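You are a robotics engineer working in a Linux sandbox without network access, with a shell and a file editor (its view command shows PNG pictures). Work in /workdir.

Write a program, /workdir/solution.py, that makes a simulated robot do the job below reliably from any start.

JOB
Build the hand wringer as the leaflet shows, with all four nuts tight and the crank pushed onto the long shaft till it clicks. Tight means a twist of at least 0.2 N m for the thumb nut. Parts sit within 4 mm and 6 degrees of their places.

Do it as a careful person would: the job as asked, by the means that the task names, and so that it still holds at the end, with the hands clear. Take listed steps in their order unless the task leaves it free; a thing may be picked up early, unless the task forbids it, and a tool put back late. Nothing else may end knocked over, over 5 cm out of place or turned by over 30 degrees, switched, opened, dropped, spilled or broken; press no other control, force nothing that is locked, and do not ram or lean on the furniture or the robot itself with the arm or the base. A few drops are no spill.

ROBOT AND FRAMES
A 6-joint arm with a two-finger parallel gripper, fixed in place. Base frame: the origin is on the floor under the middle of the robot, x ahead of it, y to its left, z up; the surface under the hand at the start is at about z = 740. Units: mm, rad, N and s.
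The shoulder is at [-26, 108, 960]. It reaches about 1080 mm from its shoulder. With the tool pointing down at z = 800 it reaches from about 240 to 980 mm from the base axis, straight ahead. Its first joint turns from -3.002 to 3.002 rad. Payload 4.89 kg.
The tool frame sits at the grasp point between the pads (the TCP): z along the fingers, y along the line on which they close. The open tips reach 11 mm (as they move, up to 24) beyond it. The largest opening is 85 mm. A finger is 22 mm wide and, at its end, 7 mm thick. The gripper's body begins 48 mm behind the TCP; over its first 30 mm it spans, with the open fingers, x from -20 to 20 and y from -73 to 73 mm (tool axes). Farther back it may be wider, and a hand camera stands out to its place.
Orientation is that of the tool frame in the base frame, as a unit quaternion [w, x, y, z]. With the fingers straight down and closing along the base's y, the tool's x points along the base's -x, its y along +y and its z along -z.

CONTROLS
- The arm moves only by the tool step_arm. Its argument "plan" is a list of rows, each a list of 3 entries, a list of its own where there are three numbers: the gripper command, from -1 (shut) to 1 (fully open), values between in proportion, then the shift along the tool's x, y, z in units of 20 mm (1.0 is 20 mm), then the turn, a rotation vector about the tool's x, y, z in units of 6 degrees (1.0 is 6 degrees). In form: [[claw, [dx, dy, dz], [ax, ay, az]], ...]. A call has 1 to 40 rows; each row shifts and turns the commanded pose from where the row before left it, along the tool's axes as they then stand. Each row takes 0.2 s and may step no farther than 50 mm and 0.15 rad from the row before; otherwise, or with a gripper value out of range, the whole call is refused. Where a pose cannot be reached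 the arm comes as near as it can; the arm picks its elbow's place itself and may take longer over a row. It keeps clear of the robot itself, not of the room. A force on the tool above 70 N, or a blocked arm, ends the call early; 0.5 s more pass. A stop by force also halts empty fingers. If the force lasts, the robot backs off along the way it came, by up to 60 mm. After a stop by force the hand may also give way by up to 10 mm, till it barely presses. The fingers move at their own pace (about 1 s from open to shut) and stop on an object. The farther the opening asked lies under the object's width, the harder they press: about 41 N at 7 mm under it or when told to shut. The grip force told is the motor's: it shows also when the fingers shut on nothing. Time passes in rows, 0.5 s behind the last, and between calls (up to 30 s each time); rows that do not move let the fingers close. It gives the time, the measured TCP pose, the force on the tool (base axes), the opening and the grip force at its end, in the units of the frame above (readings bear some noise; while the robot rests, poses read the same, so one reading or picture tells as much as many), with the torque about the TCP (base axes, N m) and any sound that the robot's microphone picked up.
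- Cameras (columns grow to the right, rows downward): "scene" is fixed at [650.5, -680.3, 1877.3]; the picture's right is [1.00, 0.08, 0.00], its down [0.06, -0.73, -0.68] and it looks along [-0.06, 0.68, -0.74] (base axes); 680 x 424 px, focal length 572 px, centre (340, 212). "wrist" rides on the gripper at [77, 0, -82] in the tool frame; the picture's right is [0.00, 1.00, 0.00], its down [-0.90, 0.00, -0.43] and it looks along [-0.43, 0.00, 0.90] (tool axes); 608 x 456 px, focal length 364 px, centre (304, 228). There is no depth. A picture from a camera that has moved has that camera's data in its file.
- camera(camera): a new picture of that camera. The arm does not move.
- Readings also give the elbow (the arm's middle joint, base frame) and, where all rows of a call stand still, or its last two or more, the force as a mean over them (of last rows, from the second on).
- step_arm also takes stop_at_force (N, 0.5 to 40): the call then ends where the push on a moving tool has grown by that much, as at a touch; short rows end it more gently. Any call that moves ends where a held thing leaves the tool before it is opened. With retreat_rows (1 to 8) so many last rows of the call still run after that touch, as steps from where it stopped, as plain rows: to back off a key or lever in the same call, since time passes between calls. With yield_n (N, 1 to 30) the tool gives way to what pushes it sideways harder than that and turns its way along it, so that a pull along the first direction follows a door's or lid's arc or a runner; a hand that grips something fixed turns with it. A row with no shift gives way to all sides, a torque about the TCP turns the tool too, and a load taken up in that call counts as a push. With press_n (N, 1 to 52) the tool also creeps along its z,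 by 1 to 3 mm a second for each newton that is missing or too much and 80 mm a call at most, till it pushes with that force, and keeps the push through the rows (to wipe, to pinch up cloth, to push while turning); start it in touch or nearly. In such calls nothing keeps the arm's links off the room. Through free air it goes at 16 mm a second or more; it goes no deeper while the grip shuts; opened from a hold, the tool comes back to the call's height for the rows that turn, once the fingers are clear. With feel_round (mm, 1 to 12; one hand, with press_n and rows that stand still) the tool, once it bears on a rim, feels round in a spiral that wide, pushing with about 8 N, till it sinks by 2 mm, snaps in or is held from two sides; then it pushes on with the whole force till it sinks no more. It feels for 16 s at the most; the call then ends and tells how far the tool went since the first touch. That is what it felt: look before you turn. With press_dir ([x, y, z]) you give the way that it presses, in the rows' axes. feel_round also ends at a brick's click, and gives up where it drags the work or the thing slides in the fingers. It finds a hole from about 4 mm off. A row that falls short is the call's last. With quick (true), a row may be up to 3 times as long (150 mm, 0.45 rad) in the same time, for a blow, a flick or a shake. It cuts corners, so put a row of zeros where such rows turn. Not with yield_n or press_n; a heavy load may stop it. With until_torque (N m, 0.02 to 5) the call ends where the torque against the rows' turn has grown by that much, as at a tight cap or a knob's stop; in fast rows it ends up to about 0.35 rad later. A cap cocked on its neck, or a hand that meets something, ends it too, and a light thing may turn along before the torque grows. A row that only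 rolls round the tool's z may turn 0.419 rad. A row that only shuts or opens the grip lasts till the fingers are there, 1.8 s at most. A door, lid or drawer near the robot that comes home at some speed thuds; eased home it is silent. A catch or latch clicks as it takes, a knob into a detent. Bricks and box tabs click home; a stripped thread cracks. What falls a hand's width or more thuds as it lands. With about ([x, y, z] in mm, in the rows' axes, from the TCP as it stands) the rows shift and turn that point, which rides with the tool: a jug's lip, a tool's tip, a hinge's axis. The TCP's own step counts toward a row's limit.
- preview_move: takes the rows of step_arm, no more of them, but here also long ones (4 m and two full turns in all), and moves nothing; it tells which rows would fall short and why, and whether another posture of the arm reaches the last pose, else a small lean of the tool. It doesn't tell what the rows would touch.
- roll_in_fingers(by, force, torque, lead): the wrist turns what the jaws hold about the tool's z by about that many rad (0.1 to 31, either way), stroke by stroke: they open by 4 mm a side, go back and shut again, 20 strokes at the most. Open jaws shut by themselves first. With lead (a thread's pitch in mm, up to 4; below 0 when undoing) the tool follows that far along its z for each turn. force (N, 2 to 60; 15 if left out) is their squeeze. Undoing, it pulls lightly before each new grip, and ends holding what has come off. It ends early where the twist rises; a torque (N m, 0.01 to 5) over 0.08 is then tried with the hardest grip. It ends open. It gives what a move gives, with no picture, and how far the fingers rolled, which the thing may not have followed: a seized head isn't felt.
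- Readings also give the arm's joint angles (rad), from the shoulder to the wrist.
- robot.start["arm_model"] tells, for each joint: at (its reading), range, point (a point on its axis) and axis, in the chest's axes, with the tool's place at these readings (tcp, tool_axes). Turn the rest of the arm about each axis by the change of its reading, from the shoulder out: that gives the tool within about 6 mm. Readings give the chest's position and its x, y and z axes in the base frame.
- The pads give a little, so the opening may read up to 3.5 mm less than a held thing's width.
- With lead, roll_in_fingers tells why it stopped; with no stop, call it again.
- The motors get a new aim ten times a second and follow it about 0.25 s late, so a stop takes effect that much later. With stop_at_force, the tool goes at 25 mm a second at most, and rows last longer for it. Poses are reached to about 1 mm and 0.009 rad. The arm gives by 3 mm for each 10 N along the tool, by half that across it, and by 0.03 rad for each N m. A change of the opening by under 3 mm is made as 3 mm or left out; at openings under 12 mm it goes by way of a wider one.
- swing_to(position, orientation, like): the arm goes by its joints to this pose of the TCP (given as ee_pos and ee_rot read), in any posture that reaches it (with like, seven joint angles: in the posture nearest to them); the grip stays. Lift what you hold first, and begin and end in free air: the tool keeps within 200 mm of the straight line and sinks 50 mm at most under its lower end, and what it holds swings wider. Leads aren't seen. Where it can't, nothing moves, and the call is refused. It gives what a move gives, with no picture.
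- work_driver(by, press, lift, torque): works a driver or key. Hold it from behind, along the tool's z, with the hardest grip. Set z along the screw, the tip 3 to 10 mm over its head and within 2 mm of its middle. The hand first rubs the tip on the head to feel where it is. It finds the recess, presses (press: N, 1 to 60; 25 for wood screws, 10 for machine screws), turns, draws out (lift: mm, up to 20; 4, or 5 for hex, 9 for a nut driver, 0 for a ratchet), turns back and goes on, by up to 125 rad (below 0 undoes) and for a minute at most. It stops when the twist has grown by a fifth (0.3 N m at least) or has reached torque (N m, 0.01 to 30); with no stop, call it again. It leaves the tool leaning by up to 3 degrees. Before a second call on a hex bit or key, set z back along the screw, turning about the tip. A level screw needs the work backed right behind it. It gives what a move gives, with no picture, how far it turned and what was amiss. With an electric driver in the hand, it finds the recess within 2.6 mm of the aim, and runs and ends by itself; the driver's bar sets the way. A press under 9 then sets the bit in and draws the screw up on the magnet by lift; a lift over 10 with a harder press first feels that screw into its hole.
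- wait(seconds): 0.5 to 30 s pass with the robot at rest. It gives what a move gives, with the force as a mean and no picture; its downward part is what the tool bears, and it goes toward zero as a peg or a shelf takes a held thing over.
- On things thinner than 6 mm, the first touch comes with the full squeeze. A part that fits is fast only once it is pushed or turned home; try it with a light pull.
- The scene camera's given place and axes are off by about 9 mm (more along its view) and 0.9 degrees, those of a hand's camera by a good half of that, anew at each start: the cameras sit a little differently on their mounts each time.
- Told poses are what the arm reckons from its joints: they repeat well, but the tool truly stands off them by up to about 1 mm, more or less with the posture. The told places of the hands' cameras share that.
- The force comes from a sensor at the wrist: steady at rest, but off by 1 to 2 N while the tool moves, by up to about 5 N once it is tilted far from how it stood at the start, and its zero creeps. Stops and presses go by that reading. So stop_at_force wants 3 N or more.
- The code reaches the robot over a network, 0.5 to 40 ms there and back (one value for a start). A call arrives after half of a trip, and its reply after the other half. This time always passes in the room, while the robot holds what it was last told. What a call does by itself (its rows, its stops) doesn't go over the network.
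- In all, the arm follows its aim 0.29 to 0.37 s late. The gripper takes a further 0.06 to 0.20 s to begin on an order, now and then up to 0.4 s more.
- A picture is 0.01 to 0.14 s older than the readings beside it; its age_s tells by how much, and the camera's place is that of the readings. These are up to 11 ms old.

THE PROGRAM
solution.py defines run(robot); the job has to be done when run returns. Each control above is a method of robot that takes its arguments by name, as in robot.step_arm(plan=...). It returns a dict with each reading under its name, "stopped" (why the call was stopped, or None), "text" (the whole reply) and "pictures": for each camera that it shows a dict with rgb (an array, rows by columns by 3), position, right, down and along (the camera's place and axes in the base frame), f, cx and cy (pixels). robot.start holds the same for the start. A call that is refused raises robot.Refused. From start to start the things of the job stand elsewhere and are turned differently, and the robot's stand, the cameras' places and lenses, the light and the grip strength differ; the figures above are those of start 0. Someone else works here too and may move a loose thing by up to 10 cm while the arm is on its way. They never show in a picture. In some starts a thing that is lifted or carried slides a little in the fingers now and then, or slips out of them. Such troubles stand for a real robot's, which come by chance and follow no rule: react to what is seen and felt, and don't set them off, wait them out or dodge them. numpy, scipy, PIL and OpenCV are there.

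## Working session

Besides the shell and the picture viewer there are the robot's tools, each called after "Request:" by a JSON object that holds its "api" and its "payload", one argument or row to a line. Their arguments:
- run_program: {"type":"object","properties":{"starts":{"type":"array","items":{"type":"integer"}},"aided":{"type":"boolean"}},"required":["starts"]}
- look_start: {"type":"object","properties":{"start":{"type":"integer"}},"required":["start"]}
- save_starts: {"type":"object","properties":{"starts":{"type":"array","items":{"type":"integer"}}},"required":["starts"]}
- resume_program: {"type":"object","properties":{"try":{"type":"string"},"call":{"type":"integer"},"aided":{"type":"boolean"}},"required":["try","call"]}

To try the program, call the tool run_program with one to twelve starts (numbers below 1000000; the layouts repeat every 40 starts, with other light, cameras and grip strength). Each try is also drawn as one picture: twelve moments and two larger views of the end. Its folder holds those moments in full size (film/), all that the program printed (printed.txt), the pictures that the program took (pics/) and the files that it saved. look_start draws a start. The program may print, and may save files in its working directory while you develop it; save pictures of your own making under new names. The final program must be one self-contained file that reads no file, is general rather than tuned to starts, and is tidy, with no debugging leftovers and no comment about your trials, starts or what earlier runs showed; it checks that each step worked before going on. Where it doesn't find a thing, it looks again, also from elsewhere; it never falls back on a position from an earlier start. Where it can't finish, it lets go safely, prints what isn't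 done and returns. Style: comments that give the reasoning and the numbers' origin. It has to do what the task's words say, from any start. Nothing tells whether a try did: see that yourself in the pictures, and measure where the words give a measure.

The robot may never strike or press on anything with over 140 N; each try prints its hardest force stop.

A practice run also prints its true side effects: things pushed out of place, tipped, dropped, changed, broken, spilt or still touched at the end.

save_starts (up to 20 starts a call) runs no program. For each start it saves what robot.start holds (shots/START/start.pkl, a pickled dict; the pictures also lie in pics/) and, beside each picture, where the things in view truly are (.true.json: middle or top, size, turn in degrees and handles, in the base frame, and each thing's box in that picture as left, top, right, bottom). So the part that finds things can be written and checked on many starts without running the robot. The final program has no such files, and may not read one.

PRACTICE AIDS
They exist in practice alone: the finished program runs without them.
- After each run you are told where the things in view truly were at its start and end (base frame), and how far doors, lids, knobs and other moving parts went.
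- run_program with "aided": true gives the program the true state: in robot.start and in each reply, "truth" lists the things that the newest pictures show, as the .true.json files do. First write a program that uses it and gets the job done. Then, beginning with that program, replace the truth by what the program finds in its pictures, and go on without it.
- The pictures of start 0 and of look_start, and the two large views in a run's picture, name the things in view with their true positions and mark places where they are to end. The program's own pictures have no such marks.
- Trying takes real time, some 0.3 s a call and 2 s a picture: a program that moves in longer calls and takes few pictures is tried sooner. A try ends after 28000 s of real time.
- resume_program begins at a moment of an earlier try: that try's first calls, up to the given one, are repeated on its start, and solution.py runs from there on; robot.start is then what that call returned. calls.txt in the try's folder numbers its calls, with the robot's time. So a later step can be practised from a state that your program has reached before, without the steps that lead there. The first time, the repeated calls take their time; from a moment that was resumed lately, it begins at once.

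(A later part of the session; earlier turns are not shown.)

```bash
cd /workdir && cat src/45_finding* src/50_plan*
```

```text
# --------------------------------------------------------------------------------------------
# Finding things
# --------------------------------------------------------------------------------------------

def calibrate(views, mount):
    """Sets the camera's mount so that all views see each hole in one place.

    Returns the table's height and the misfit that is left, which is infinite if too few holes
    were seen twice. The priors are the task's figures: some 6 mm and 0.6 degrees.
    """
    marks = [(n, kind, pixel) for n, view in enumerate(views) for kind, pixel in view.marks]
    if len(marks) < 20:
        return TABLE_Z, np.inf
    number, kinds = np.array([m[0] for m in marks]), np.array([m[1] for m in marks])
    rays = np.array([np.r_[(pixel - views[n].centre) / views[n].focal, 1] for n, _, pixel in marks])
    told = np.array([view.told for view in views])[number]
    heights = np.array([HEIGHT[kind] for kind in kinds])
    spread = np.array([6, 6, 6, 0.012, 0.012, 0.012, 1.0])

    def places(p):
        cameras = told @ shift(p[:3]) @ turn(p[3:6])
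        sights = np.einsum("nij,nj->ni", cameras[:, :3, :3], rays)
        ranges = (TABLE_Z + p[6] + heights - cameras[:, 2, 3]) / np.minimum(sights[:, 2], -0.1)
        return cameras[:, :2, 3] + sights[:, :2] * ranges[:, None], ranges

    p = np.zeros(7)
    for gate in (35.0, 15.0, 6.0, 3.0):
        points, ranges = places(p)
        apart = np.linalg.norm(points[:, None] - points, axis=2)
        apart[(kinds[:, None] != kinds) | (number[:, None] == number)] = np.inf
        pairs = np.array([(i, j) for i, j in zip(*np.nonzero(np.triu(apart < gate)))
                          if apart[i, j] == apart[i, number == number[j]].min()
                          == apart[j, number == number[i]].min()])
        if len(pairs) < 25:
            return TABLE_Z, np.inf
        # Half a pixel in each view, and the arm's own error, which differs with the posture.
        noise = np.hypot(np.hypot(*ranges[pairs].T) / 700, 0.4)[:, None]

        def misfit(scaled):
            points = places(scaled * spread)[0]
            return np.r_[((points[pairs[:, 0]] - points[pairs[:, 1]]) / noise).ravel(), scaled]

        result = least_squares(misfit, p / spread, loss="soft_l1", f_scale=1.0)
        p = result.x * spread
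    mount.error = shift(p[:3]) @ turn(p[3:6])
    return TABLE_Z + p[6], np.sqrt(np.mean(result.fun ** 2))


class Contour:
    """The edges of a model that one view should show, and the edges that it does show near them."""

    def __init__(self, model, T, view, others, reach):
        place, direction, first, second, weight, paint = model.edges
        eye = carry(inv(T), view.eye)
        sight = unit(eye - place)
        a, b = (first * sight).sum(1), (second * sight).sum(1)
        crease = (a > 0.1) & (b > 0.1) & ((first * second).sum(1) < 0.85)
        keep = np.where(paint == "hole", a > 0.25, (a * b < 0) | crease)
        keep &= abs((direction * sight).sum(1)) < 0.95
        keep[keep] = view.sees(carry(T, place[keep]), others)
        keep[keep] = ~model.hides(place[keep], eye)
        self.view, self.place = view, place[keep]
        self.weight = (weight * np.where(crease & (paint != "hole"), 0.5, 1.0))[keep]
        if not keep.any():
            return
        self.pixels, depth = view.project(carry(T, self.place))
        along = unit(view.project(carry(T, self.place + 0.1 * direction[keep]))[0] - self.pixels)
        self.normal = along[:, ::-1] * (1, -1)
        self.scale = view.focal / depth  # pixels for a millimetre
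        span = min(2.2 * reach * self.scale.max() + 4, 70)
        steps = np.arange(-span, span, 0.5)
        across = self.pixels[:, None] + self.normal[:, None] * steps[:, None]
        profile = sum(sample(view.tones, across + side * along[:, None]) for side in (-1, 0, 1)) / 3
        rise = np.linalg.norm(profile[:, 2:] - profile[:, :-2], axis=2)
        free = sample(view.free, across) > 0.99
        before, at, after = rise[:, :-2], rise[:, 1:-1], rise[:, 2:]
        peak = (at >= before) & (at > after) & free[:, 4:] & free[:, :-4]
        # Grain gives steps of up to 0.02; from 0.15 on, an edge is beyond doubt.
        self.strength = np.clip((at - 0.02) / 0.13, 0, 1) * peak
        self.offset = steps[2:-2] + 0.25 * (before - after) / np.minimum(before - 2 * at + after, -1e-6)
        best = np.argsort(-self.strength / (1 + abs(steps[2:-2]) / span), axis=1)[:, :6]
        self.strength, self.offset = (np.take_along_axis(values, best, 1)
                                      for values in (self.strength, self.offset))

    def moved(self, T):
        """How far each sample has gone along its normal, in pixels, with the model at T."""
        return ((self.view.project(carry(T, self.place))[0] - self.pixels) * self.normal).sum(1)

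    def pull(self, T, reach):
        """Each sample's way to the edges within about reach (mm), and how sure that is."""
        way = self.offset - self.moved(T)[:, None]
        width = np.hypot(reach * self.scale, 0.8)[:, None]
        weights = self.strength * np.exp(-0.5 * (way / width) ** 2)
        total = weights.sum(1) + 1e-9
        return (weights * way).sum(1) / total, total / (total + 0.15)

    def slopes(self, T):
        """Pixels along the normals for a small shift and turn of the model in its own axes."""
        back = inv(self.view.camera) @ T
        local = carry(back, self.place)
        gradient = np.c_[self.normal, -(self.normal * local[:, :2]).sum(1) / local[:, 2]]
        gradient = (gradient * self.view.focal / local[:, 2:]) @ back[:3, :3]
        return np.c_[gradient, np.cross(self.place, gradient)]


# How freely a fit may shift and turn a thing (mm and rad).
ON_TABLE, ANYHOW = (10, 10, 0, 0, 0, 0.2), (10, 10, 10, 0.2, 0.2, 0.2)


def fit(model, T, views, others=(), reach=3.0, freedom=ON_TABLE, axes=np.eye(4)):
    """Pulls a model onto the edges in the views. Returns its pose and the share of edges found.

    freedom holds the spread to expect along and about the axes (a pose in the model's frame).
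    """
    R, origin = axes[:3, :3], axes[:3, 3]
    basis = np.block([[R, np.cross(origin, R.T).T], [np.zeros((3, 3)), R]]) * np.array(freedom)
    state = np.zeros(6)
    for stage in (reach, reach / 3, 0.25):
        contours = [Contour(model, T, view, others, stage) for view in views]
        contours = [contour for contour in contours if len(contour.place)]
        if not contours:
            return T, 0.0
        for width in stage * np.array([1, 1, 0.8, 0.6, 0.45, 0.35]):
            matrix, vector = np.eye(6), -state
            for contour in contours:
                way, sure = contour.pull(T, width)
                slopes = contour.slopes(T) @ basis
                # Neighbouring samples err alike, so each counts as if it were 2 pixels off.
                weighted = slopes.T * sure * contour.weight / 4
                matrix, vector = matrix + weighted @ slopes, vector + weighted @ way
            step = np.linalg.solve(matrix, vector)
            state, move = state + step, basis @ step
            T = T @ shift(move[:3]) @ turn(move[3:])
    found = sum(contour.pull(T, 0.25)[1] @ contour.weight for contour in contours)
    return T, found / (sum(contour.weight.sum() for contour in contours) + 3)


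def best_of(fits):
    return max(fits, key=lambda found: found[1])


def painted(model, T, views, others=()):
    """The share of a model's visible skin that has its paint; None if hardly any of it is seen."""
    points, normals, paints = (values[::1 + len(model.skin[0]) // 1200] for values in model.skin)
    right = seen = 0
    for view in views:
        eye = carry(inv(T), view.eye)
        # The white sides turn as grey as the table, so only faces that look up count.
        keep = ((normals * unit(eye - points)).sum(1) > 0.25) & (normals @ T[2, :3] > 0.3)
        keep &= np.isin(paints, list(PAINTS))
        keep[keep] = view.sees(carry(T, points[keep]), others)
        keep[keep] = ~model.hides(points[keep], eye)
        for paint in set(paints[keep]):
            pixels = view.project(carry(T, points[keep & (paints == paint)]))[0]
            right, seen = right + sample(view.mask(paint), pixels).sum(), seen + len(pixels)
    return right / seen if seen >= 8 else None


def probes_of(model, rest):
    """Spots (point, paint, weight) where a model in this resting pose has its paints, and spots
    9 mm around it where it has not."""
    points, normals, paints = model.skin
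    points = carry(rest, points)
    up = (normals @ rest[2, :3] > 0.5) & np.isin(paints, list(PAINTS) + ["line"])
    lo, hi = points.min(0) - 12, points.max(0) + 12
    around = grid(np.arange(lo[0], hi[0], 3), np.arange(lo[1], hi[1], 3))
    around = around[abs(cKDTree(points[:, :2]).query(around)[0] - 9) < 1.5]
    distance, nearest = cKDTree(points[up, :2]).query(around)
    around, nearest = around[distance < 16], nearest[distance < 16]
    generator, probes = np.random.default_rng(0), []
    for spots, names, sign in ((points[up], paints[up], 1),
                               (np.c_[around, points[up][nearest, 2]], paints[up][nearest], -0.7)):
        chosen = generator.permutation(len(spots))[:90]
        probes += [(spots[i], names[i], sign / len(chosen)) for i in chosen]
    return probes


def leaflet_probes():
    """The frames of the leaflet's panels, and the calm just outside the card."""
    along, up = np.arange(-195, 196, 15), np.arange(19, 272, 22)
    lines = np.vstack([grid(along, PANEL_ROWS), grid(PANEL_COLUMNS, up)])
    calm = np.vstack([grid(along, [-16]), grid((-230, 230), up)])
    return [(X * x + LEAFLET_UP * slant, "line", weight / len(spots))
            for spots, weight in ((lines, 1), (calm, -0.5)) for x, slant in spots]


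def sweep(probes, views, known, area, yaws, count, cell=5.0):
    """Tries the probes at each place and yaw in an area; returns the best poses with their scores.

    The area is a pose on the table with half the length and half the width of a rectangle.
    """
    origin, spans = area[0], (np.array(area[1:]) / cell).astype(int)
    margin = int(max(np.hypot(*point[:2]) for point, _, _ in probes) / cell) + 2
    xs, ys = (np.arange(-span - margin, span + margin + 1) * cell for span in spans)
    floor = carry(origin, grid(xs, ys, [0]))
    layers, frees = {}, [view.free.copy() for view in views]
    for view, free in zip(views, frees):  # what is already explained does not count
        for thing in known:
            free[cv2.dilate(np.uint8(view.outline(thing.model, thing.T)), np.ones((5, 5))) > 0] = 0

    def layer(paint, height):
        """How much of the paint the views show at this height, as a map."""
        key = paint, round(height / 6) * 6
        if key not in layers:
            total, seen = 0, 0.3
            for view, free in zip(views, frees):
                pixels = view.project(floor + Z * key[1])[0]
                counts = sample(free, pixels)
                total, seen = total + counts * sample(view.mask(paint), pixels), seen + counts
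            layers[key] = (total / seen).reshape(len(xs), len(ys))
        return layers[key]

    length, width = 2 * spans + 1
    scores = np.zeros((len(yaws), length, width), np.float32)
    for score, yaw in zip(scores, yaws):
        rotation = turn(Z * yaw)[:2, :2]
        for point, paint, weight in probes:
            i, j = np.round(rotation @ point[:2] / cell).astype(int) + margin
            score += np.float32(weight) * layer(paint, point[2])[i:i + length, j:j + width]
    best = []
    for _ in range(count):
        k, i, j = np.unravel_index(scores.argmax(), scores.shape)
        best.append((origin @ flat(xs[i + margin], ys[j + margin], 0, yaws[k]), scores[k, i, j]))
        near, alike = int(30 / cell), np.cos(yaws - yaws[k]) > np.cos(rad(25))
        scores[alike, max(i - near, 0):i + near + 1, max(j - near, 0):j + near + 1] = -1
    return best


def from_holes(kind, views, table):
    """Poses that would explain the holes that the views show in parts of this kind."""
    spots = []
    for view in views:
        for pixel in [pixel for name, pixel in view.marks if name == kind]:
            spot = view.on_level(pixel, table + HEIGHT[kind])
            if all(np.linalg.norm(spot - other) > 3 for other in spots):
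                spots.append(spot)
    if kind in ("nut", "buffer"):
        return [flat(x, y, table, 0) for x, y, _ in spots]
    poses = []
    for a, b in itertools.combinations(spots, 2):
        if abs(np.linalg.norm(b - a) - 2 * STUD_Y) < 3:
            pair = flat(*(a + b)[:2] / 2, table, np.arctan2(*(b - a)[1::-1]))
            poses += [pair] if kind in BLOCKS else [pair @ flat(0, s * STUD_X, 0, np.pi / 2)
                                                    for s in (-1, 1)]
    return poses
# --------------------------------------------------------------------------------------------
# Keeping clear
# --------------------------------------------------------------------------------------------

LIFT = 35.0  # how high a part is lifted to be carried


class Room:
    """The things that a move has to keep clear of, and the part that the fingers hold."""

    SLACK = 0.17  # a move may begin beyond the joint limits that plans keep to, even fully stretched

    def __init__(self, kinematics, things, table, floor=None):
        """floor: a height to keep the whole hand above."""
        self.kinematics, self.table, self.floor = kinematics, table, floor
        skins = [carry(thing.T, thing.model.skin[0]) for thing in things]
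        self.tree = cKDTree(np.vstack(skins + [np.zeros((1, 3))]), balanced_tree=False)
        self.hand = hand_spheres(FULL_OPENING)

    def using(self, opening, load=None, in_hand=None):
        """The same room for a hand with this opening, and with a model at a pose in the tool frame."""
        room = copy.copy(self)
        room.hand = hand_spheres(round(opening))
        if load is not None:
            points = carry(in_hand, load.skin[0])
            points = points[np.unique(np.round(points / 6), axis=0, return_index=True)[1]]
            room.hand = np.vstack([room.hand, np.c_[points, np.full(len(points), 1.0)]])
        return room

    def clearance(self, T, slack=0.0, enough=30.0):
        """The least gap at this tool pose, up to what is enough; far below zero out of reach."""
        q = self.kinematics.joints(T, slack)
        if q is None:
            return -1000.0
        spheres = np.vstack([np.c_[carry(T, self.hand[:, :3]), self.hand[:, 3]],
                             self.kinematics.spheres(q)])
        above = spheres[:, 2] - spheres[:, 3] - (self.floor or self.table)
        # Pads and load work right at the table, whose height is known far better than a thing's place.
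        above[spheres[:, 3] < 5] += 10
        least, sizes = min(above.min(), enough), np.digitize(spheres[:, 3], (5, 16))
        for size in range(3):  # by size, since the search is the faster the shorter its reach
            centres, radii = np.hsplit(spheres[sizes == size], [3])
            distances = self.tree.query(centres, distance_upper_bound=max(least + radii.max(), 0.1))[0]
            least = min(least, (distances - radii[:, 0]).min())
        return least

    def is_clear(self, T, margin, slack=0.0):
        return self.clearance(T, slack, margin) >= margin

    def raised(self, T, height):
        """The pose lifted to a height, and drawn towards the base as far as the reach demands."""
        lifted = shift(Z * max(height - T[2, 3], 0)) @ T
        inwards = unit((self.kinematics.base - T[:3, 3]) * (1, 1, 0))
        for drawn in range(0, 300, 15):
            if self.kinematics.joints(shift(inwards * drawn) @ lifted) is not None:
                return shift(inwards * drawn) @ lifted
        return lifted

    def lowered(self, T, spot, height):
        """The pose over a spot, with the lowest point of hand and load at a height over the table."""
        lowest = (self.hand[:, :3] @ T[2, :3] - self.hand[:, 3]).min()
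        return pose(T[:3, :3], (*spot[:2], self.table + height - lowest))

    def halfway(self, A, B):
        """The pose midway between two, turned as the joints go."""
        qa, qb = (self.kinematics.joints(T, self.SLACK) for T in (A, B))
        middle = blend(A, B, 0.5)
        if qa is not None and qb is not None:
            middle[:3, :3] = self.kinematics.tool_pose((qa + qb) / 2)[:3, :3]
        return middle

    def escape(self, T):
        """Poses that lead out of a tight spot: up, and aside to where the gap is widest."""
        way, steps = [T], 15 * unit(grid((-1, 0, 1), (-1, 0, 1), (0, 1)))
        for _ in range(20):
            way.append(max((shift(step) @ way[-1] for step in steps),
                           key=lambda P: self.clearance(P) + 0.1 * min(P[2, 3], self.table + 260)))
        return way[2::2]

    def leg(self, A, B, step):
        """Poses from A to B, slow at both ends so that the lagging arm cuts no corner; or None."""
        distance, angle = gap(A, B)
        if distance < 0.5 and angle < 0.005:
            return []
        qa, qb = self.kinematics.joints(A, self.SLACK), self.kinematics.joints(B, 0.09)
        if qa is None or qb is None:
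            return None
        least = max(distance / step, abs(qb - qa).max() / 0.12)
        # Straight if the reach allows, else as the joints go; in more rows if some are too long.
        for bowed, more in itertools.product((False, True), (1, 1.2, 1.5, 2.2)):
            speeds = np.r_[0.35, 0.7, np.ones(int(least * more)), 0.7, 0.35]
            poses = []
            for t in np.cumsum(speeds)[:-1] / speeds.sum():
                T = self.kinematics.tool_pose(qa + t * (qb - qa))
                poses.append(T if bowed else pose(T[:3, :3], A[:3, 3] + t * (B - A)[:3, 3]))
            if (all(self.kinematics.joints(T, 0.05) is not None for T in poses)
                    and all(np.all(np.less(gap(a, b), (step + 1, 0.14)))
                            for a, b in zip([A] + poses, poses + [B]))):
                return poses + [B]
        return None


class Route:
    """The search for a clear way from A to B."""

    def __init__(self, room, A, B):
        self.room, self.A, self.B = room, A, B
        self.ends = [(T, room.clearance(T, room.SLACK)) for T in (A, B)]

    def clear(self, T, margin):
        """Near its ends the way cannot be clearer than they are."""
        allowed = [clearance - 1 + 0.1 * np.linalg.norm((T - end)[:3, 3]) for end, clearance in self.ends]
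        return self.room.is_clear(T, min(margin, *allowed), self.room.SLACK)

    def through(self, vias, margin, step):
        """Poses that lead from the first via through the others, or None if that is not clear."""
        if not all(self.clear(T, margin) for T in vias):
            return None
        poses = vias[:1]
        for a, b in zip(vias, vias[1:]):
            leg = self.room.leg(a, b, step)
            if leg is None:
                return None
            for T in leg:
                distance, angle = gap(poses[-1], T)
                count = int((distance + 150 * angle) / 22) + 1
                if not all(self.clear(blend(poses[-1], T, (i + 1) / count), margin) for i in range(count)):
                    return None
                poses.append(T)
        return poses[1:]

    def overhead(self, step):
        """A way that passes over whatever is in between, or None."""
        room, A, B = self.room, self.A, self.B

        def escapes():
            yield [A], [B]
            yield room.escape(A), [B]
            yield room.escape(A), room.escape(B)[::-1]

        def ways():
            # Longer ways pass over the height of any loose part, since one may have been moved.
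            near = np.linalg.norm((A - B)[:2, 3]) < 40
            yield [] if near else [room.raised(T, room.table + 100) for T in (A, B)]
            for out, home in escapes():
                top = max(out[-1][2, 3], home[0][2, 3])
                for height in [top] + [h for h in room.table + np.arange(130, 460, 40) if h > top]:
                    yield out + [room.raised(out[-1], height), room.raised(home[0], height)] + home
            generator = np.random.default_rng(0)
            for _ in range(40):  # detours at random
                yield [room.raised(shift(generator.normal(0, 40, 3) * (1, 1, 0)) @ T,
                                   room.table + generator.uniform(200, 450)) for T in (A, B)]

        found = (self.through([A, *vias, B], margin, step) for margin in (18, 8) for vias in ways())
        return next((poses for poses in found if poses is not None), None)

    def low(self, inland):
        """A way on which a load stays low till it is beside its goal, or None. What slips from a
        few centimetres stays where it lands; from the studs' height it may bounce off the table.

        inland tells how far spots lie from the table's edge.
        """
        room, A, B = self.room, self.A, self.B
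        if A[2, 3] > room.lowered(A, A[:3, 3], 2 * LIFT)[2, 3]:
            return None
        # The foot is where the load rises: near the goal, and the farther inland the higher it goes.
        feet = np.vstack([B[:3, 3]] + [ring(B[:3, 3], Z, radius, 16) for radius in range(50, 260, 40)])
        rise = max(B[2, 3] - room.lowered(B, B[:3, 3], LIFT)[2, 3], 0) / 50
        risks = (np.linalg.norm((feet - A[:3, 3])[:, :2], axis=1)
                 + (1.5 + rise) * np.linalg.norm(feet - B[:3, 3], axis=1)
                 + rise * np.maximum(300 - inland(feet), 0))

        def rises():
            for foot in feet[np.argsort(risks)]:
                for height in (LIFT, 2 * LIFT):
                    bottom = room.lowered(B, foot, height)
                    top = pose(B[:3, :3], (*foot[:2], max(bottom[2, 3], B[2, 3])))
                    poses = self.through([bottom, top, B], 10, 36)
                    if poses is not None:
                        yield bottom, height, poses

        for bottom, height, poses in itertools.islice(rises(), 24):
            start = room.raised(A, A[2, 3] + height - LIFT)
            half = room.halfway(start, bottom)
            aside = np.cross(Z, unit(bottom[:3, 3] - A[:3, 3]))
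            bends = [room.lowered(half, half[:3, 3] + aside * offset, height)
                     for offset in (80, -80, 160, -160, 260, -260)]
            for vias in [[]] + [[bend] for bend in bends if inland(bend[:3, 3]) > 90]:
                along = self.through([A, start, *vias, bottom], 10, 22)  # what falls rolls on at this pace
                if along is not None:
                    return along + poses
        return None
```

```bash
cd /workdir && cat src/60_bench* src/70_holds* 
```

```text
# --------------------------------------------------------------------------------------------
# The bench: what is where, and the looking that keeps this true
# --------------------------------------------------------------------------------------------

# Where the survey looks, in the frame's axes: x, y and the heading of the view (0: to the back).
# Different headings turn the camera about, which is what shows the error of its mount.
SURVEY = [(0, -60, 0), (-330, -60, 0), (-180, -120, -75), (-220, 230, 0), (40, 60, -130),
          (330, -120, 0), (330, 130, 0), (250, -40, 80)]
SECOND_SURVEY = [(-450, -150, 40), (-100, -250, 0), (200, -260, 0), (520, -150, 0), (500, 120, 40),
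                 (150, 230, 30), (-60, 150, 60), (-350, 120, -40), (0, 0, 90)]
FOUND = 0.55  # share of edges: true fits have 0.6 to 0.85, false ones stay under 0.55
ALL_ROUND = np.arange(0, 2 * np.pi, rad(4))


def upright(T):
    """The base frame's axes at the origin of a pose, as a pose in that one's frame."""
    return pose(T[:3, :3].T, (0, 0, 0))


class Bench:
    def __init__(self, robot):
        self.robot, self.arm, self.mount = robot, Arm(robot), Mount()
        self.table, self.off_table, self.things, self.frame = TABLE_Z, None, [], None
        self.held, self.in_hand = None, None  # the thing in the fingers, its pose in the tool frame
        self.lost_at = None  # where a part was last known that has not been looked for since
        self.floor = TABLE_Z + 290  # above the leaflet, the tallest thing, until all is located
        self.first_view = View(robot.start["pictures"]["wrist"], self.mount, self.arm.T,
                               self.arm.width)
        self.lens = inv(self.arm.T) @ self.first_view.told

    def others(self, *things):
        return [thing for thing in self.things if thing not in things]

    def loose(self, kind):
        return [thing for thing in self.things if thing.loose and thing.kind == kind]

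    def missing(self):
        """The kinds of which a part is not accounted for."""
        return [kind for kind, count in KIT.items()
                if sum(thing.kind == kind for thing in self.things) < count]

    def strike_off(self, thing):
        self.things.remove(thing)
        self.lost_at = thing.middle

    def room(self, *without):
        return Room(self.arm.kinematics, self.others(self.held, *without), self.table, self.floor)

    def inland(self, spots):
        """How far spots lie from the table's edge."""
        return self.off_table.query(spots * (1, 1, 0) + Z * self.table)[0]

    def way_to(self, T):
        """Poses of a clear way to T, or None."""
        arm = self.arm
        room = self.room().using(max(arm.width, arm.opening), self.held and self.held.model,
                                 self.in_hand)
        route = Route(room, arm.aim, T)
        poses = route.low(self.inland) if self.held else None
        if poses is None:
            poses = route.overhead(32 if self.held else 45)
        return None if poses is None else poses + [T]

    def go(self, T):
        """Moves to a pose on a clear way."""
        way = self.way_to(T)
        if way is None:
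            raise Trouble("there is no clear way")
        if not self.arm.follow(way + [T]):
            raise Trouble(f"a move ended early ({self.arm.stopped or 'out of reach'})")

    def picture(self):
        picture = self.robot.camera(camera="wrist")["pictures"]["wrist"]
        if self.held:
            self.held.T = self.arm.T @ self.in_hand
        return View(picture, self.mount, self.arm.T, self.arm.width)

    def look_at(self, target, heading, distance=430):
        """A picture of a spot, as near to this heading and as steep as the reach allows."""
        room = self.room().using(self.arm.opening)
        choices = itertools.product((0, 20, -20, 40, -40, 70, -70, 100, -100), (75, 65, 55, 45),
                                    (0, 40, 90))
        for aside, steep, back in sorted(choices, key=lambda c: abs(c[0]) / 20 - c[1] / 10 + c[2] / 50):
            bearing = turn(Z * (heading + rad(aside)))[:3, :3]
            along, right = bearing @ (np.cos(rad(steep)), 0, -np.sin(rad(steep))), bearing[:, 1]
            T = pose(np.c_[right, np.cross(along, right), along],
                     target - along * (distance + back)) @ inv(self.lens)
            if room.is_clear(T, 0 if self.floor else 20):
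                try:
                    self.go(T)
                    return [self.picture()]
                except Trouble:
                    continue
        return []

    def look_round(self, F, spots):
        return [view for x, y, heading in spots
                for view in self.look_at(carry(F, (x, y, 0)), yaw_of(F) + rad(90 + heading))]

    def facing_robot(self, F):
        """The frame is the same from both sides but for its label, which faces the worker."""
        return F if F[:3, 1] @ (F[:3, 3] - self.arm.kinematics.base) > 0 else F @ turn(Z * np.pi)

    def survey(self):
        """Calibrates the camera and locates everything."""
        # The scene camera is good to some 25 mm: enough to tell where to look.
        scene, frame = View(self.robot.start["pictures"]["scene"]), MODELS["frame"]
        probes = probes_of(frame, np.eye(4))
        F = self.facing_robot(sweep(probes, [scene], [], (flat(550, 0, TABLE_Z, 0), 450, 900),
                                    ALL_ROUND[:45], 1, cell=8.0)[0][0])
        self.arm.opening = FULL_OPENING
        views = [self.first_view]
        for spots in (SURVEY, SECOND_SURVEY):
            views += self.look_round(F, spots)
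            self.table, misfit = calibrate(views, self.mount)
            if misfit < 1 and self.take_stock(views, flat(*F[:2, 3], self.table, yaw_of(F))):
                break
        if self.frame is None or not any(thing.kind == "leaflet" for thing in self.things):
            raise Trouble("the frame or the leaflet is not found")
        self.floor, self.off_table = None, self.map_table(views)

    def map_table(self, views):
        """The spots that may not be table: they neither show its grey nor lie between the things."""
        spots = carry(self.frame.T, grid(np.arange(-720, 720, 15), np.arange(-450, 450, 15), [0]))
        votes = sum(view.sees(spots, self.things)
                    * (2 * sample(view.mask("table"), view.project(spots)[0]) - 1) for view in views)
        corners = np.vstack([carry(thing.T, thing.model.corners) for thing in self.things])
        between = Delaunay(corners[:, :2]).find_simplex(spots[:, :2]) >= 0
        return cKDTree(spots[(votes < 0.5) & ~between])

    def take_stock(self, views, F):
        """Lists all things afresh from the survey's views. Returns whether none is missing."""
        self.things, self.frame = [], None
        for kind in HOLED.values():  # first, since the green bar would mislead the frame's search
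            self.adopt(kind, from_holes(kind, views, self.table), views)
        poses = sweep(probes_of(MODELS["frame"], np.eye(4)), views, self.things, (F, 120, 120),
                      rad(np.arange(-20, 21, 2)), 3)
        if not self.adopt("frame", [T for T, _ in poses], views, reach=5):
            return False
        self.frame = self.things[-1]
        self.search(views, self.work_area())
        self.things += [Thing("cradle", flat(*roller.T[:2, 3], self.table, yaw_of(roller.T)))
                        for kind in ROLLERS for roller in self.loose(kind)]
        poses = sweep(leaflet_probes(), views, self.things,
                      (self.frame.T @ shift((-50, 240, 0)), 550, 170), rad(np.arange(-45, 46, 2)), 5)
        return self.adopt("leaflet", [T for T, _ in poses], views, reach=6) and not self.missing()

    def work_area(self):
        """All of the table that the arm can reach."""
        return self.frame.T @ shift((50, -20, 0)), 640, 360

    def adopt(self, kind, poses, views, reach=2.0, fallen=False):
        """Fits a kind's model from each pose and lists the best fits that are good enough."""
        model, tall = MODELS[kind], [thing for thing in self.things if not thing.loose]
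        fits = [fit(model, T, views, tall, reach, axes=upright(T)) for T in poses]
        if fallen:  # it may lie on the frame's plate or on another part, if that fits clearly better
            fits += [(T, score - 0.06) for T, score in (
                fit(model, up(T, height), views, tall, reach, ANYHOW, upright(T))
                for T in poses for height in (0, PLATE_TOP))]
        count = len(self.things)
        for T, score in sorted(fits, key=lambda found: -found[1]):
            thing = Thing(kind, T)
            if score < FOUND or sum(other.kind == kind for other in self.things) >= KIT.get(kind, 1):
                break
            paint = painted(model, T, views, tall)
            crowded = thing.loose and any(thing.overlaps(other) for other in self.others(self.held)
                                          if other.kind != "cradle")
            if (paint is None or paint > 0.4) and not crowded:
                self.things.append(thing)
        return len(self.things) > count

    def search(self, views, area, fallen=False):
        """Looks for the missing parts in an area of the views."""
        for kind in sorted(self.missing(), key=lambda kind: kind == "pan"):  # it has only its lines
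            poses = from_holes(kind, views, self.table) if kind in HOLED.values() else []
            poses = [T for T in poses if all(gap(T, thing.T)[0] > 5 for thing in self.things)]
            for rest in rests(kind, fallen):
                poses += [T @ rest for T, score in sweep(probes_of(MODELS[kind], rest), views,
                                                         self.things, area, ALL_ROUND, 5) if score > 0.25]
            self.adopt(kind, poses, views, 5, fallen)

    def review(self, views):
        """Checks the loose things that the views show: refines them, or strikes them off."""
        for thing in [thing for thing in self.others(self.held) if thing.loose]:
            others, points = self.others(thing), carry(thing.T, thing.model.skin[0][::7])
            if max(view.sees(points, others).mean() for view in views) > 0.45:
                T, score = fit(thing.model, thing.T, views, others, 2.0, axes=upright(thing.T))
                paint = painted(thing.model, T, views, others)  # unsure in the hand's own shade
                if score > FOUND + (-0.1 if paint is None or paint > 0.3 else 0.05):
                    thing.T = T
                else:
                    self.strike_off(thing)

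    def find_again(self):
        """Looks from three sides where a part was lost, then everywhere, till none is missing."""
        self.arm.opening = FULL_OPENING
        views, area = [], self.work_area()
        if self.lost_at is not None:
            spot = np.r_[self.lost_at[:2], self.table]
            outwards, area = np.arctan2(*(spot - self.arm.kinematics.base)[1::-1]), (shift(spot), 220, 220)
            for heading in rad([-75, 0, 75]):
                views += self.look_at(spot, outwards + heading, 340)
        for spots in ([], SURVEY, SECOND_SURVEY):
            views += self.look_round(self.frame.T, spots)
            if views:
                self.review(views)
                self.search(views, self.work_area() if spots else area, fallen=True)
            if not self.missing():
                break
        self.lost_at = None
# --------------------------------------------------------------------------------------------
# Ways to hold the parts, and their places
# --------------------------------------------------------------------------------------------

PINCH = 6.0  # the pads bear on a part about this far behind their tips
LENGTH = {**dict.fromkeys(BLOCKS, 72.0), "buffer": 22.0, "nut": 25.5}  # along the part's x
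# Leaning outwards gains some 4 mm of reach for each degree.
LEANS = rad([0] + [sign * angle for angle in (6, 12, 18, 24, 30, 40, 50, 60) for sign in (1, -1)])


class Hold:
    """The tool's pose in a part's frame, for a grip at a spot with the pads closing along across."""

    def __init__(self, spot, across, width, lean=0.0, ground=0.0, cost=0.0, spare=16.0, down=-Z):
        """ground: what lies under the pads, as a height against down. spare: extra opening."""
        rotation = np.c_[np.cross(across, down), across, down] @ turn(Y * lean)[:3, :3]
        # The lowest corner of the 22 mm wide pads stays 2.5 mm off the ground.
        lowest = -down @ spot - PINCH * np.cos(lean) - 11 * abs(np.sin(lean))
        spot = spot - down * max(ground + 2.5 - lowest, 0)
        self.T = pose(rotation, spot - rotation[:, 2] * (tip_reach(width) - PINCH))
        self.width, self.opening = width, min(width + spare, FULL_OPENING)
        self.lean, self.across, self.cost = lean, across, cost + abs(lean)


def holds_on(kind):
    """Yields (a turn of the part, a hold on the part so turned)."""
    same = np.eye(4)
    for lean in LEANS:
        if kind in ("nut", "buffer"):
            # A high grip passes over the frame's plate where a part lies close to it.
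            for ground, spare, cost in ((0, 16, 0), (0, 8, 0.15), (PLATE_TOP, 10, 0.5)):
                hold = Hold(Z * 10, Y, LENGTH[kind], lean, ground, cost, spare)
                if ground and abs(lean) > rad(13):
                    continue
                for yaw in np.arange(0, 2 * np.pi, rad(15)):
                    yield turn(Z * yaw), hold
        if kind == "upper block":  # by its pin, which leaves the hand any yaw and the arm higher
            for yaw in np.arange(0, 2 * np.pi, rad(30)):
                yield same, Hold(Z * (HEIGHT[kind] + 8), carry(turn(Z * yaw), X), 7.0, lean,
                                 HEIGHT[kind], cost=1.0)
        for side in (1, -1):
            if kind in BLOCKS:
                for z, cost in ((max(HEIGHT[kind] - 16, 10.5), 0), (HEIGHT[kind] - 1, 0.25)):
                    # A leaning hand grips off the middle, so that its palm stays between the studs.
                    along = -side * np.clip(75 * np.tan(lean), -14, 14)
                    for spare, tight in ((16, 0), (7, 0.1)):
                        yield same, Hold(X * along + Z * z, side * Y, 20, lean, cost=cost + tight,
                                         spare=spare)
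                    # By an end; also askew, where the pads turn the block square as they shut.
                    for along, skew in itertools.product((-27, 27), rad([0, 12, -12, 24, -24])):
                        yield (shift(X * along) @ turn(Z * skew) @ shift(-X * along),
                               Hold(X * along + Z * z, side * Y, 20, lean, spare=9 + 40 * abs(skew),
                                    cost=cost + 0.4 + 4 * abs(skew)))
                    yield same, Hold(Z * z, side * X, LENGTH[kind], lean, cost=cost + 0.2)
            elif kind in ROLLERS:
                # Off the middle towards the camera's end, so that the camera sees that end.
                for roll in rad([0, 10, -10, 20, -20]):
                    yield turn(X * roll), Hold(-side * 14 * X - 6 * Z, side * Y, 44, lean, -22,
                                               abs(roll), spare=14)
            elif kind == "top bar":
                for along, cost in ((32, 0), (0, 0.3), (-32, 0.6), (60, 0.7), (-60, 0.9)):
                    yield same, Hold(-side * along * X + 8.5 * Z, side * Y, 30.5, lean, cost=cost)
            elif kind == "pan":
                # By a wall: in its middle, off it, or aslant, where the pads tip the pan up.
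                for wall, (along, tip) in itertools.product(
                        (48.5 * Y, -48.5 * Y, 78.5 * X, -78.5 * X),
                        ((0, 0), (25, 0), (-25, 0), (0, rad(8)), (0, rad(16)))):
                    edge = np.cross(Z, unit(wall))
                    yield (shift(wall) @ turn(edge * tip) @ shift(-wall),
                           Hold(wall + along * edge + 14 * Z, side * abs(unit(wall)), PAN_WALL, lean, 3.5,
                                0.2 * abs(edge[1]) + abs(along) / 50 + 3 * tip, spare=20))
            elif kind == "crank":  # it may lie on either side; by the hub, or by the arm's middle
                for way in (1, -1):
                    for spot, across, width, cost in ((X * 5.5, Z, 21.6, 0),
                                                      ((23.75, 0, -33), X, CRANK_PLATE, 0.2)):
                        yield same, Hold(np.array(spot), way * across, width, lean, -10.8, cost,
                                         spare=12, down=side * Y)


def turning_holds(kind, before, after):
    """Yields the holds in which a part can be turned about its x from one tilt to another: the
    hand leans one way as it takes the part, and the other way as it sets it down."""
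    for aside, side in itertools.product(LEANS[abs(LEANS) + abs(before - after) / 2 < rad(70)], (1, -1)):
        down = carry(turn(-X * ((before + after) / 2 + aside)), -Z)
        hold = Hold(Z * (HEIGHT[kind] / 2 + 2), side * X, LENGTH[kind], ground=-99, spare=12, down=down)
        tips = grid((-11, 11), [0], [tip_reach(hold.width)])
        while min(carry(lying(kind, tilt) @ hold.T, tips)[:, 2].min() for tilt in (before, after)) < 2:
            hold.T = back(hold.T, 0.5)
        yield hold


HOLDS = {kind: list(holds_on(kind)) for kind in KIT}


class Place:
    """Where a part belongs and how it gets there, in the frame's axes."""

    def __init__(self, name, kind, x=0.0, y=0.0):
        self.name, self.kind = name, kind
        self.thing, self.done = None, False  # the part that was put in; whether it was seen to sit
        self.T = flat(x, y, LEVEL[kind], np.pi / 2 if kind in BLOCKS else 0)
        self.axis = X if kind == "crank" else Z  # heights over the seat count along it
        # The heights at which the part may catch, and where its way in begins: clear of the studs,
        # but for the pan, which goes in between them, and the crank, which has to leave the shaft's
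        # end in view.
        tips, shoulder = STUD_TOP - LEVEL[kind], SHOULDER - LEVEL[kind]
        self.ledges = {"pan": [], "buffer": [PIN_HEIGHT], "nut": [tips], "crank": [BORE_DEPTH],
                       **dict.fromkeys(ROLLERS, [])}.get(kind, [tips, shoulder])
        self.above = {"pan": 75, "crank": BORE_DEPTH + 25,
                      **dict.fromkeys(ROLLERS, tips + 22)}.get(kind, tips + 16)
        # How far a nut has been screwed down, and the hand's yaw in which the pads lie flat on it.
        self.turned, self.flats = 0.0, None

    def poses(self, F):
        """All the poses in the base frame that come to the same."""
        steps = {"drive roller": 1, "nut": 12, "crank": 36}.get(self.kind, 2)
        first = turn(Z * np.pi / 2) if self.kind == "buffer" else np.eye(4)  # pads between the studs
        return [F @ self.T @ first @ turn(self.axis * 2 * np.pi * i / steps) for i in range(steps)]

    def suits(self, hold):
        """Whether the part can be put in with this hold at all."""
        if self.kind in BLOCKS:  # only a nearly upright hand over the middle fits between the studs
            palm = carry(hold.T, -Z * 63)
            return abs(hold.lean) < rad(13) and hold.width == 20 and abs(palm[0]) < 4
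        if self.kind == "crank":  # by the hub, with the camera on the handle's side
            return hold.T[0, 0] > 0.9 and hold.across[0] == 0
        return self.kind not in ("buffer", "nut") or abs(hold.lean) < rad(21)


def leaflet_order():
    """Steps 2 to 10 of the leaflet; step 1 is the frame, which stands ready."""
    def pair(kind):
        return [Place(f"{name} {kind}", kind, x) for name, x in (("left", -STUD_X), ("right", STUD_X))]

    # The nuts go on crosswise, so that the bar comes down level.
    nuts = [Place(f"{row} {side} nut", "nut", x * STUD_X, y * STUD_Y) for row, side, x, y in (
        ("back", "left", -1, 1), ("front", "right", 1, -1), ("back", "right", 1, 1),
        ("front", "left", -1, -1))]
    return [Place("drip pan", "pan"), *pair("lower block"), Place("drive roller", "drive roller"),
            *pair("middle block"), Place("pressure roller", "pressure roller"), *pair("upper block"),
            *pair("buffer"), Place("top bar", "top bar"), *nuts,
            Place("crank", "crank", SHAFT_END - BORE_DEPTH)]
```

```bash
cd /workdir && cat src/80_choose* src/85_handle* 
```

```text
# --------------------------------------------------------------------------------------------
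# Choosing a hold
# --------------------------------------------------------------------------------------------

STAND_OFF = 75.0  # from this far back the camera sees a whole block past the fingers
STUD_ROOM = 78.0  # the studs pass beside the fingers up to here behind the TCP


class Planner(Bench):
    def __init__(self, robot):
        super().__init__(robot)
        self.places = leaflet_order()
        self.failed = []  # the tool's poses in grips that did not work

    def can_take(self, room, T, hold):
        """Whether the hand gets to this grip on a part at T, and away with the part."""
        grip = T @ hold.T
        if self.arm.kinematics.joints(grip) is None or any(
                np.all(np.less(gap(grip, failed), (3, 0.1))) for failed in self.failed):
            return False
        opened, shut = room.using(hold.opening), room.using(hold.width)
        return (all(opened.is_clear(back(grip, d), 1.5 + d / 12) for d in (0, 15, 35, STAND_OFF))
                and all(shut.is_clear(up(grip, d), 1.5) for d in (0, 15, LIFT)))

    def axis_of(self, place):
        return self.frame.T[:3, :3] @ place.axis

    def lowest(self, place, tool):
        """How far above its seat a part is let go."""
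        if place.kind in BLOCKS:  # lower down, the studs would meet the hand
            return max(self.table + STUD_TOP - STUD_ROOM - tool[2, 3], 0.0)
        # A nut finds its thread best by itself, and so does the pan its place between the ribs.
        return {"nut": THREAD + 4.5, "pan": RIB_HEIGHT}.get(place.kind, 0.0)

    def way_out(self, place, tool):
        """Where the hand goes from a part that it has put in."""
        return back(tool, 40) if place.kind == "crank" else up(tool, place.above + 5)

    def can_put(self, room, place, tool, leeway=0.0):
        """Whether the hand gets in to this pose, in which the part is seated, and out again."""
        # The blocks' guide is the studs themselves; the hand passes them by a millimetre or two.
        need = (-2 if place.kind in BLOCKS else 2.5) - leeway
        return (all(room.is_clear(up(tool, h, self.axis_of(place)), need, leeway / 40)
                    for h in np.linspace(self.lowest(place, tool), place.above, 5))
                and room.is_clear(self.way_out(place, tool), 5 - leeway, leeway / 40))

    def goal_for(self, room, place, hold):
        """The pose of the place that the hand best reaches with this hold, or None."""
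        if not place.suits(hold):
            return None
        room = room.using(hold.width + 8)
        goals = [goal for goal in place.poses(self.frame.T) if self.can_put(room, place, goal @ hold.T)]

        def cost(goal):  # the wrist little turned; the crank's arm hanging as low as may be
            return 0.1 * abs(self.arm.kinematics.joints(goal @ hold.T, 0.2)[5]) - goal[2, 2]

        return min(goals, key=cost, default=None)

    def options(self, things):
        """(thing, its pose, hold) for all holds in reach: upright ones first, and those that
        turn the wrist least."""
        kinematics, options = self.arm.kinematics, []
        for thing in things:
            for turned, hold in [] if thing.tumbled else HOLDS[thing.kind]:
                q = kinematics.joints(thing.T @ turned @ hold.T)
                if q is not None:
                    options.append((hold.cost + 0.03 * abs(q[5]), (thing, thing.T @ turned, hold)))
        return [option for _, option in sorted(options, key=lambda option: option[0])]

    def plan(self, place):
        """(thing, its pose, hold, goal) to bring a part straight to a place, or None."""
        room = lru_cache(maxsize=None)(self.room)
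        goal = lru_cache(maxsize=None)(lambda thing, hold: self.goal_for(room(thing), place, hold))
        for thing, T, hold in self.options(self.loose(place.kind)):
            if (place.suits(hold) and self.can_take(room(thing), T, hold)
                    and goal(thing, hold) is not None):
                return thing, T, hold, goal(thing, hold)
        return None

    def stack_before(self, place):
        """The parts that are still to go in ahead of a place, as they will sit."""
        return [Thing(other.kind, self.frame.T @ other.T)
                for other in self.places[:self.places.index(place)] if other.thing is None]

    def stranded(self):
        """Yields (thing, place) for the parts that the growing stack would put out of reach."""
        fixed = [thing for thing in self.things if not thing.loose]
        for kind, place in {place.kind: place for place in self.places}.items():
            room = Room(self.arm.kinematics, fixed + self.stack_before(place), self.table)
            for thing in self.loose(kind):
                if not any(self.can_take(room, T, hold) for _, T, hold in self.options([thing])):
                    yield thing, place

    def plan_move(self, thing, place):
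        """(thing, its pose, hold, spot) to move a part to where its place's hold gets at it, or None."""
        room = self.room(thing)
        later = Room(self.arm.kinematics, self.others(thing) + self.stack_before(place), self.table)
        fits = lru_cache(maxsize=None)(lambda hold: self.goal_for(later, place, hold) is not None)
        wanted = sorted(((turned, hold) for turned, hold in HOLDS[thing.kind]
                         if hold.cost < 0.6 and fits(hold)), key=lambda pair: pair[1].cost)
        handy = lru_cache(maxsize=None)(lambda i: any(
            self.can_take(later, spots[i] @ turned, hold) for turned, hold in wanted[:24]))
        spots = list(self.free_spots(later, thing.model, thing.T)) if wanted else []
        takeable = (option for option in self.options([thing]) if self.can_take(room, *option[1:]))
        for _, T, hold in itertools.islice(takeable, 12):
            for i, spot in enumerate(spots):
                if self.can_take(room, spot, hold) and handy(i):
                    return thing, T, hold, spot
        return None

    def plan_righting(self, thing):
        """(thing, its pose, hold, spot) to turn a tumbled part a quarter towards upright, or else
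        to bring it as it lies to where there is room for that; or None."""
        room, tilt = self.room(thing), np.arccos(np.clip(thing.T[2, 2], -1, 1))
        # A nut that lies on its head may be tipped over to any side.
        better, yaws = (np.pi / 2, ALL_ROUND[::5]) if tilt > rad(135) else (0, [0])
        poses = [thing.T @ turn(Z * yaw) for yaw in yaws]
        righting = list(turning_holds(thing.kind, tilt, better))
        for after in (better, tilt):
            spots = list(self.free_spots(room, thing.model, thing.T @ turn(X * (after - tilt))))
            for hold in turning_holds(thing.kind, tilt, after):
                T = next((T for T in poses if self.can_take(room, T, hold)), None)
                for spot in [] if T is None else spots:
                    if self.can_take(room, spot, hold) and any(
                            self.can_take(room, spot, other) for other in righting):
                        return thing, T, hold, spot
        return None

    def free_spots(self, room, model, T):
        """Yields poses on the table for a model that lies as in T: first those that are roomy,
        well in reach, far from the table's edge and near."""
        def spare(points, limit):
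            return np.minimum(*(tree.query(points, distance_upper_bound=limit)[0]
                                for tree in (room.tree, self.off_table))).clip(0, limit)

        spots = carry(self.frame.T, grid(np.arange(-550, 551, 25), np.arange(-250, 251, 25), [0]))
        out = np.linalg.norm((spots - self.arm.kinematics.base)[:, :2], axis=1)
        cost = (np.maximum(abs(out - 650) - 150, 0) / 2 + np.linalg.norm(spots - T[:3, 3], axis=1) / 15
                + np.maximum(150 - self.inland(spots), 0) / 3 - spare(spots + Z * 10, model.size + 60))
        resting = shift((*-carry(T, model.middle)[:2], -carry(T, model.corners)[:, 2].min())) @ T
        for i in np.argsort(cost)[:160:2]:
            for yaw in np.arange(0, 2 * np.pi, rad(30)):
                spot = flat(*spots[i], yaw) @ resting
                if spare(carry(spot, model.skin[0][::5]), 21).min() > 20:
                    yield spot
# --------------------------------------------------------------------------------------------
# Taking parts and putting them down
# --------------------------------------------------------------------------------------------

# How far a part may sit from where it was gripped (tool axes): as a rule by the arm's millimetre.
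# If it slides, it goes along the pads and turns between them, but hardly any other way.
AS_GRIPPED, SLID = (1, 0.5, 1, 0.01, 0.015, 0.01), (4, 0.5, 4, 0.01, 0.1, 0.01)


class Handler(Planner):
    def fetch(self, place):
        """Takes a part for this place; returns the pose it is to get there. A part that lies too
        far off or too cramped for the hold that its place needs is first moved to a free spot,
        and so is one that the growing stack would put out of reach."""
        for _ in range(14):
            if self.lost_at is not None or not self.loose(place.kind):
                self.find_again()
            if not self.loose(place.kind):
                raise Trouble(f"the {place.kind} is not found")
            if any(self.move(thing, its_place) for thing, its_place in self.stranded()):
                continue
            plan = self.plan(place)
            if plan is not None:
                if self.take(*plan[:3]):
                    return plan[3]
            elif not any(self.move(thing, place) for thing in self.loose(place.kind)):
                raise Trouble(f"no hold on the {place.kind} is in reach")
        raise Trouble(f"the {place.kind} could not be taken")

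    def move(self, thing, place):
        """Brings a part to a better spot on the table. Returns False if there is no way to."""
        plan = self.plan_righting(thing) if thing.tumbled else self.plan_move(thing, place)
        if plan is not None and self.take(*plan[:3]):
            self.set_down(plan[3])
        return plan is not None

    def take(self, thing, T, hold):
        """Grips and lifts a thing. Returns False, with nothing moved, if the plan is outdated."""
        arm, turned = self.arm, inv(thing.T) @ T
        arm.opening = hold.opening
        self.go(back(T @ hold.T, STAND_OFF))
        self.review([self.picture()])
        moved, T = gap(T, thing.T @ turned)[0] > 1, thing.T @ turned
        if thing not in self.things or (moved and not self.can_take(self.room(thing), T, hold)):
            return False
        self.lay, thing.T, grip = thing.T, T, T @ hold.T
        arm.line(back(grip, 30))
        if not (arm.line(grip, step=4, stop_at_force=8) and self.shut_on(thing, hold)):
            arm.line(back(grip, STAND_OFF))
            self.failed.append(grip)
            self.strike_off(thing)
            raise Trouble(f"the fingers did not get hold of the {thing.kind}")
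        if not arm.line(up(grip, LIFT), step=7):
            raise Trouble(f"the {thing.kind} did not come up ({arm.stopped})")
        return True

    def shut_on(self, thing, hold):
        """Shuts the fingers, and opens them again unless they stop at the thing's width."""
        arm = self.arm
        arm.set_opening(max(hold.width - 9, 0))  # the full squeeze
        arm.rest()
        # Rubber gives by 4 mm; on nothing, the fingers go on to the opening asked.
        if not max(hold.width - 6, 0.8) < arm.width < hold.width + 2.5:
            arm.set_opening(hold.opening)
            return False
        self.held, self.hold = thing, hold
        self.in_hand, arm.grasp = inv(arm.T) @ thing.T, arm.width
        return True

    def measure(self, view):
        """Finds how the held part sits in the fingers."""
        held = self.held
        pads = view.tool @ shift(Z * (tip_reach(self.hold.width) - PINCH))

        def fitted(swing, reach, freedom):
            T = pads @ turn(Y * swing) @ inv(pads) @ held.T
            return fit(held.model, T, [view], (), reach, freedom, inv(T) @ pads)

        # One view tells little along its line of sight, so a slide has to fit clearly better.
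        T, score = fitted(0, 1.5, AS_GRIPPED)
        score += 0.04
        for swing in rad([0, 6, -6, 13, -13, 20, -20, 28, -28]):
            if swing == 0 or score < 0.64:
                T, score = best_of([(T, score), fitted(swing, 3.0, SLID)])
        if score < 0.42:
            raise Trouble(f"the {held.kind} is not seen in the fingers")
        held.T, self.in_hand = T, inv(view.tool) @ T

    def let_go(self, spare=10):
        self.arm.set_opening(min(self.hold.width + spare, FULL_OPENING))
        self.arm.rest(2)
        self.held, self.in_hand = None, None

    def set_down(self, spot):
        """Puts the held part on the table."""
        arm, thing = self.arm, self.held
        self.go(up(spot @ inv(self.in_hand), LIFT))
        with contextlib.suppress(Trouble):  # the table is felt in any case
            self.measure(self.picture())
        tool = spot @ inv(self.in_hand)
        if arm.line(up(tool, 8), step=6, stop_at_force=6):
            arm.line(up(tool, -3), step=1, stop_at_force=4)
        thing.T = spot
        self.let_go(self.hold.opening - self.hold.width)
        arm.line(back(arm.aim, 45))

    def put_aside(self):
        """Puts the held part on any free spot, lying as it did before it was taken."""
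        room = self.room()
        hand = room.using(self.hold.opening)
        for spot in self.free_spots(room, self.held.model, self.lay):
            tool = spot @ inv(self.in_hand)
            if (hand.is_clear(tool, 1.5) and hand.is_clear(back(tool, 45), 5)
                    and self.way_to(up(tool, LIFT))):
                return self.set_down(spot)
        raise Trouble(f"there is no free spot for the {self.held.kind}")

    def free_hand(self):
        """After trouble: puts a part that is still held on the table, or strikes off a fallen one."""
        if self.held and self.arm.grasp:
            with contextlib.suppress(Slip):
                self.put_aside()
        if self.held:
            self.held.T = self.arm.T @ self.in_hand
            self.strike_off(self.held)
            self.held, self.in_hand = None, None
            self.arm.line(up(self.arm.aim, 40), step=8, stop_at_force=10)
```

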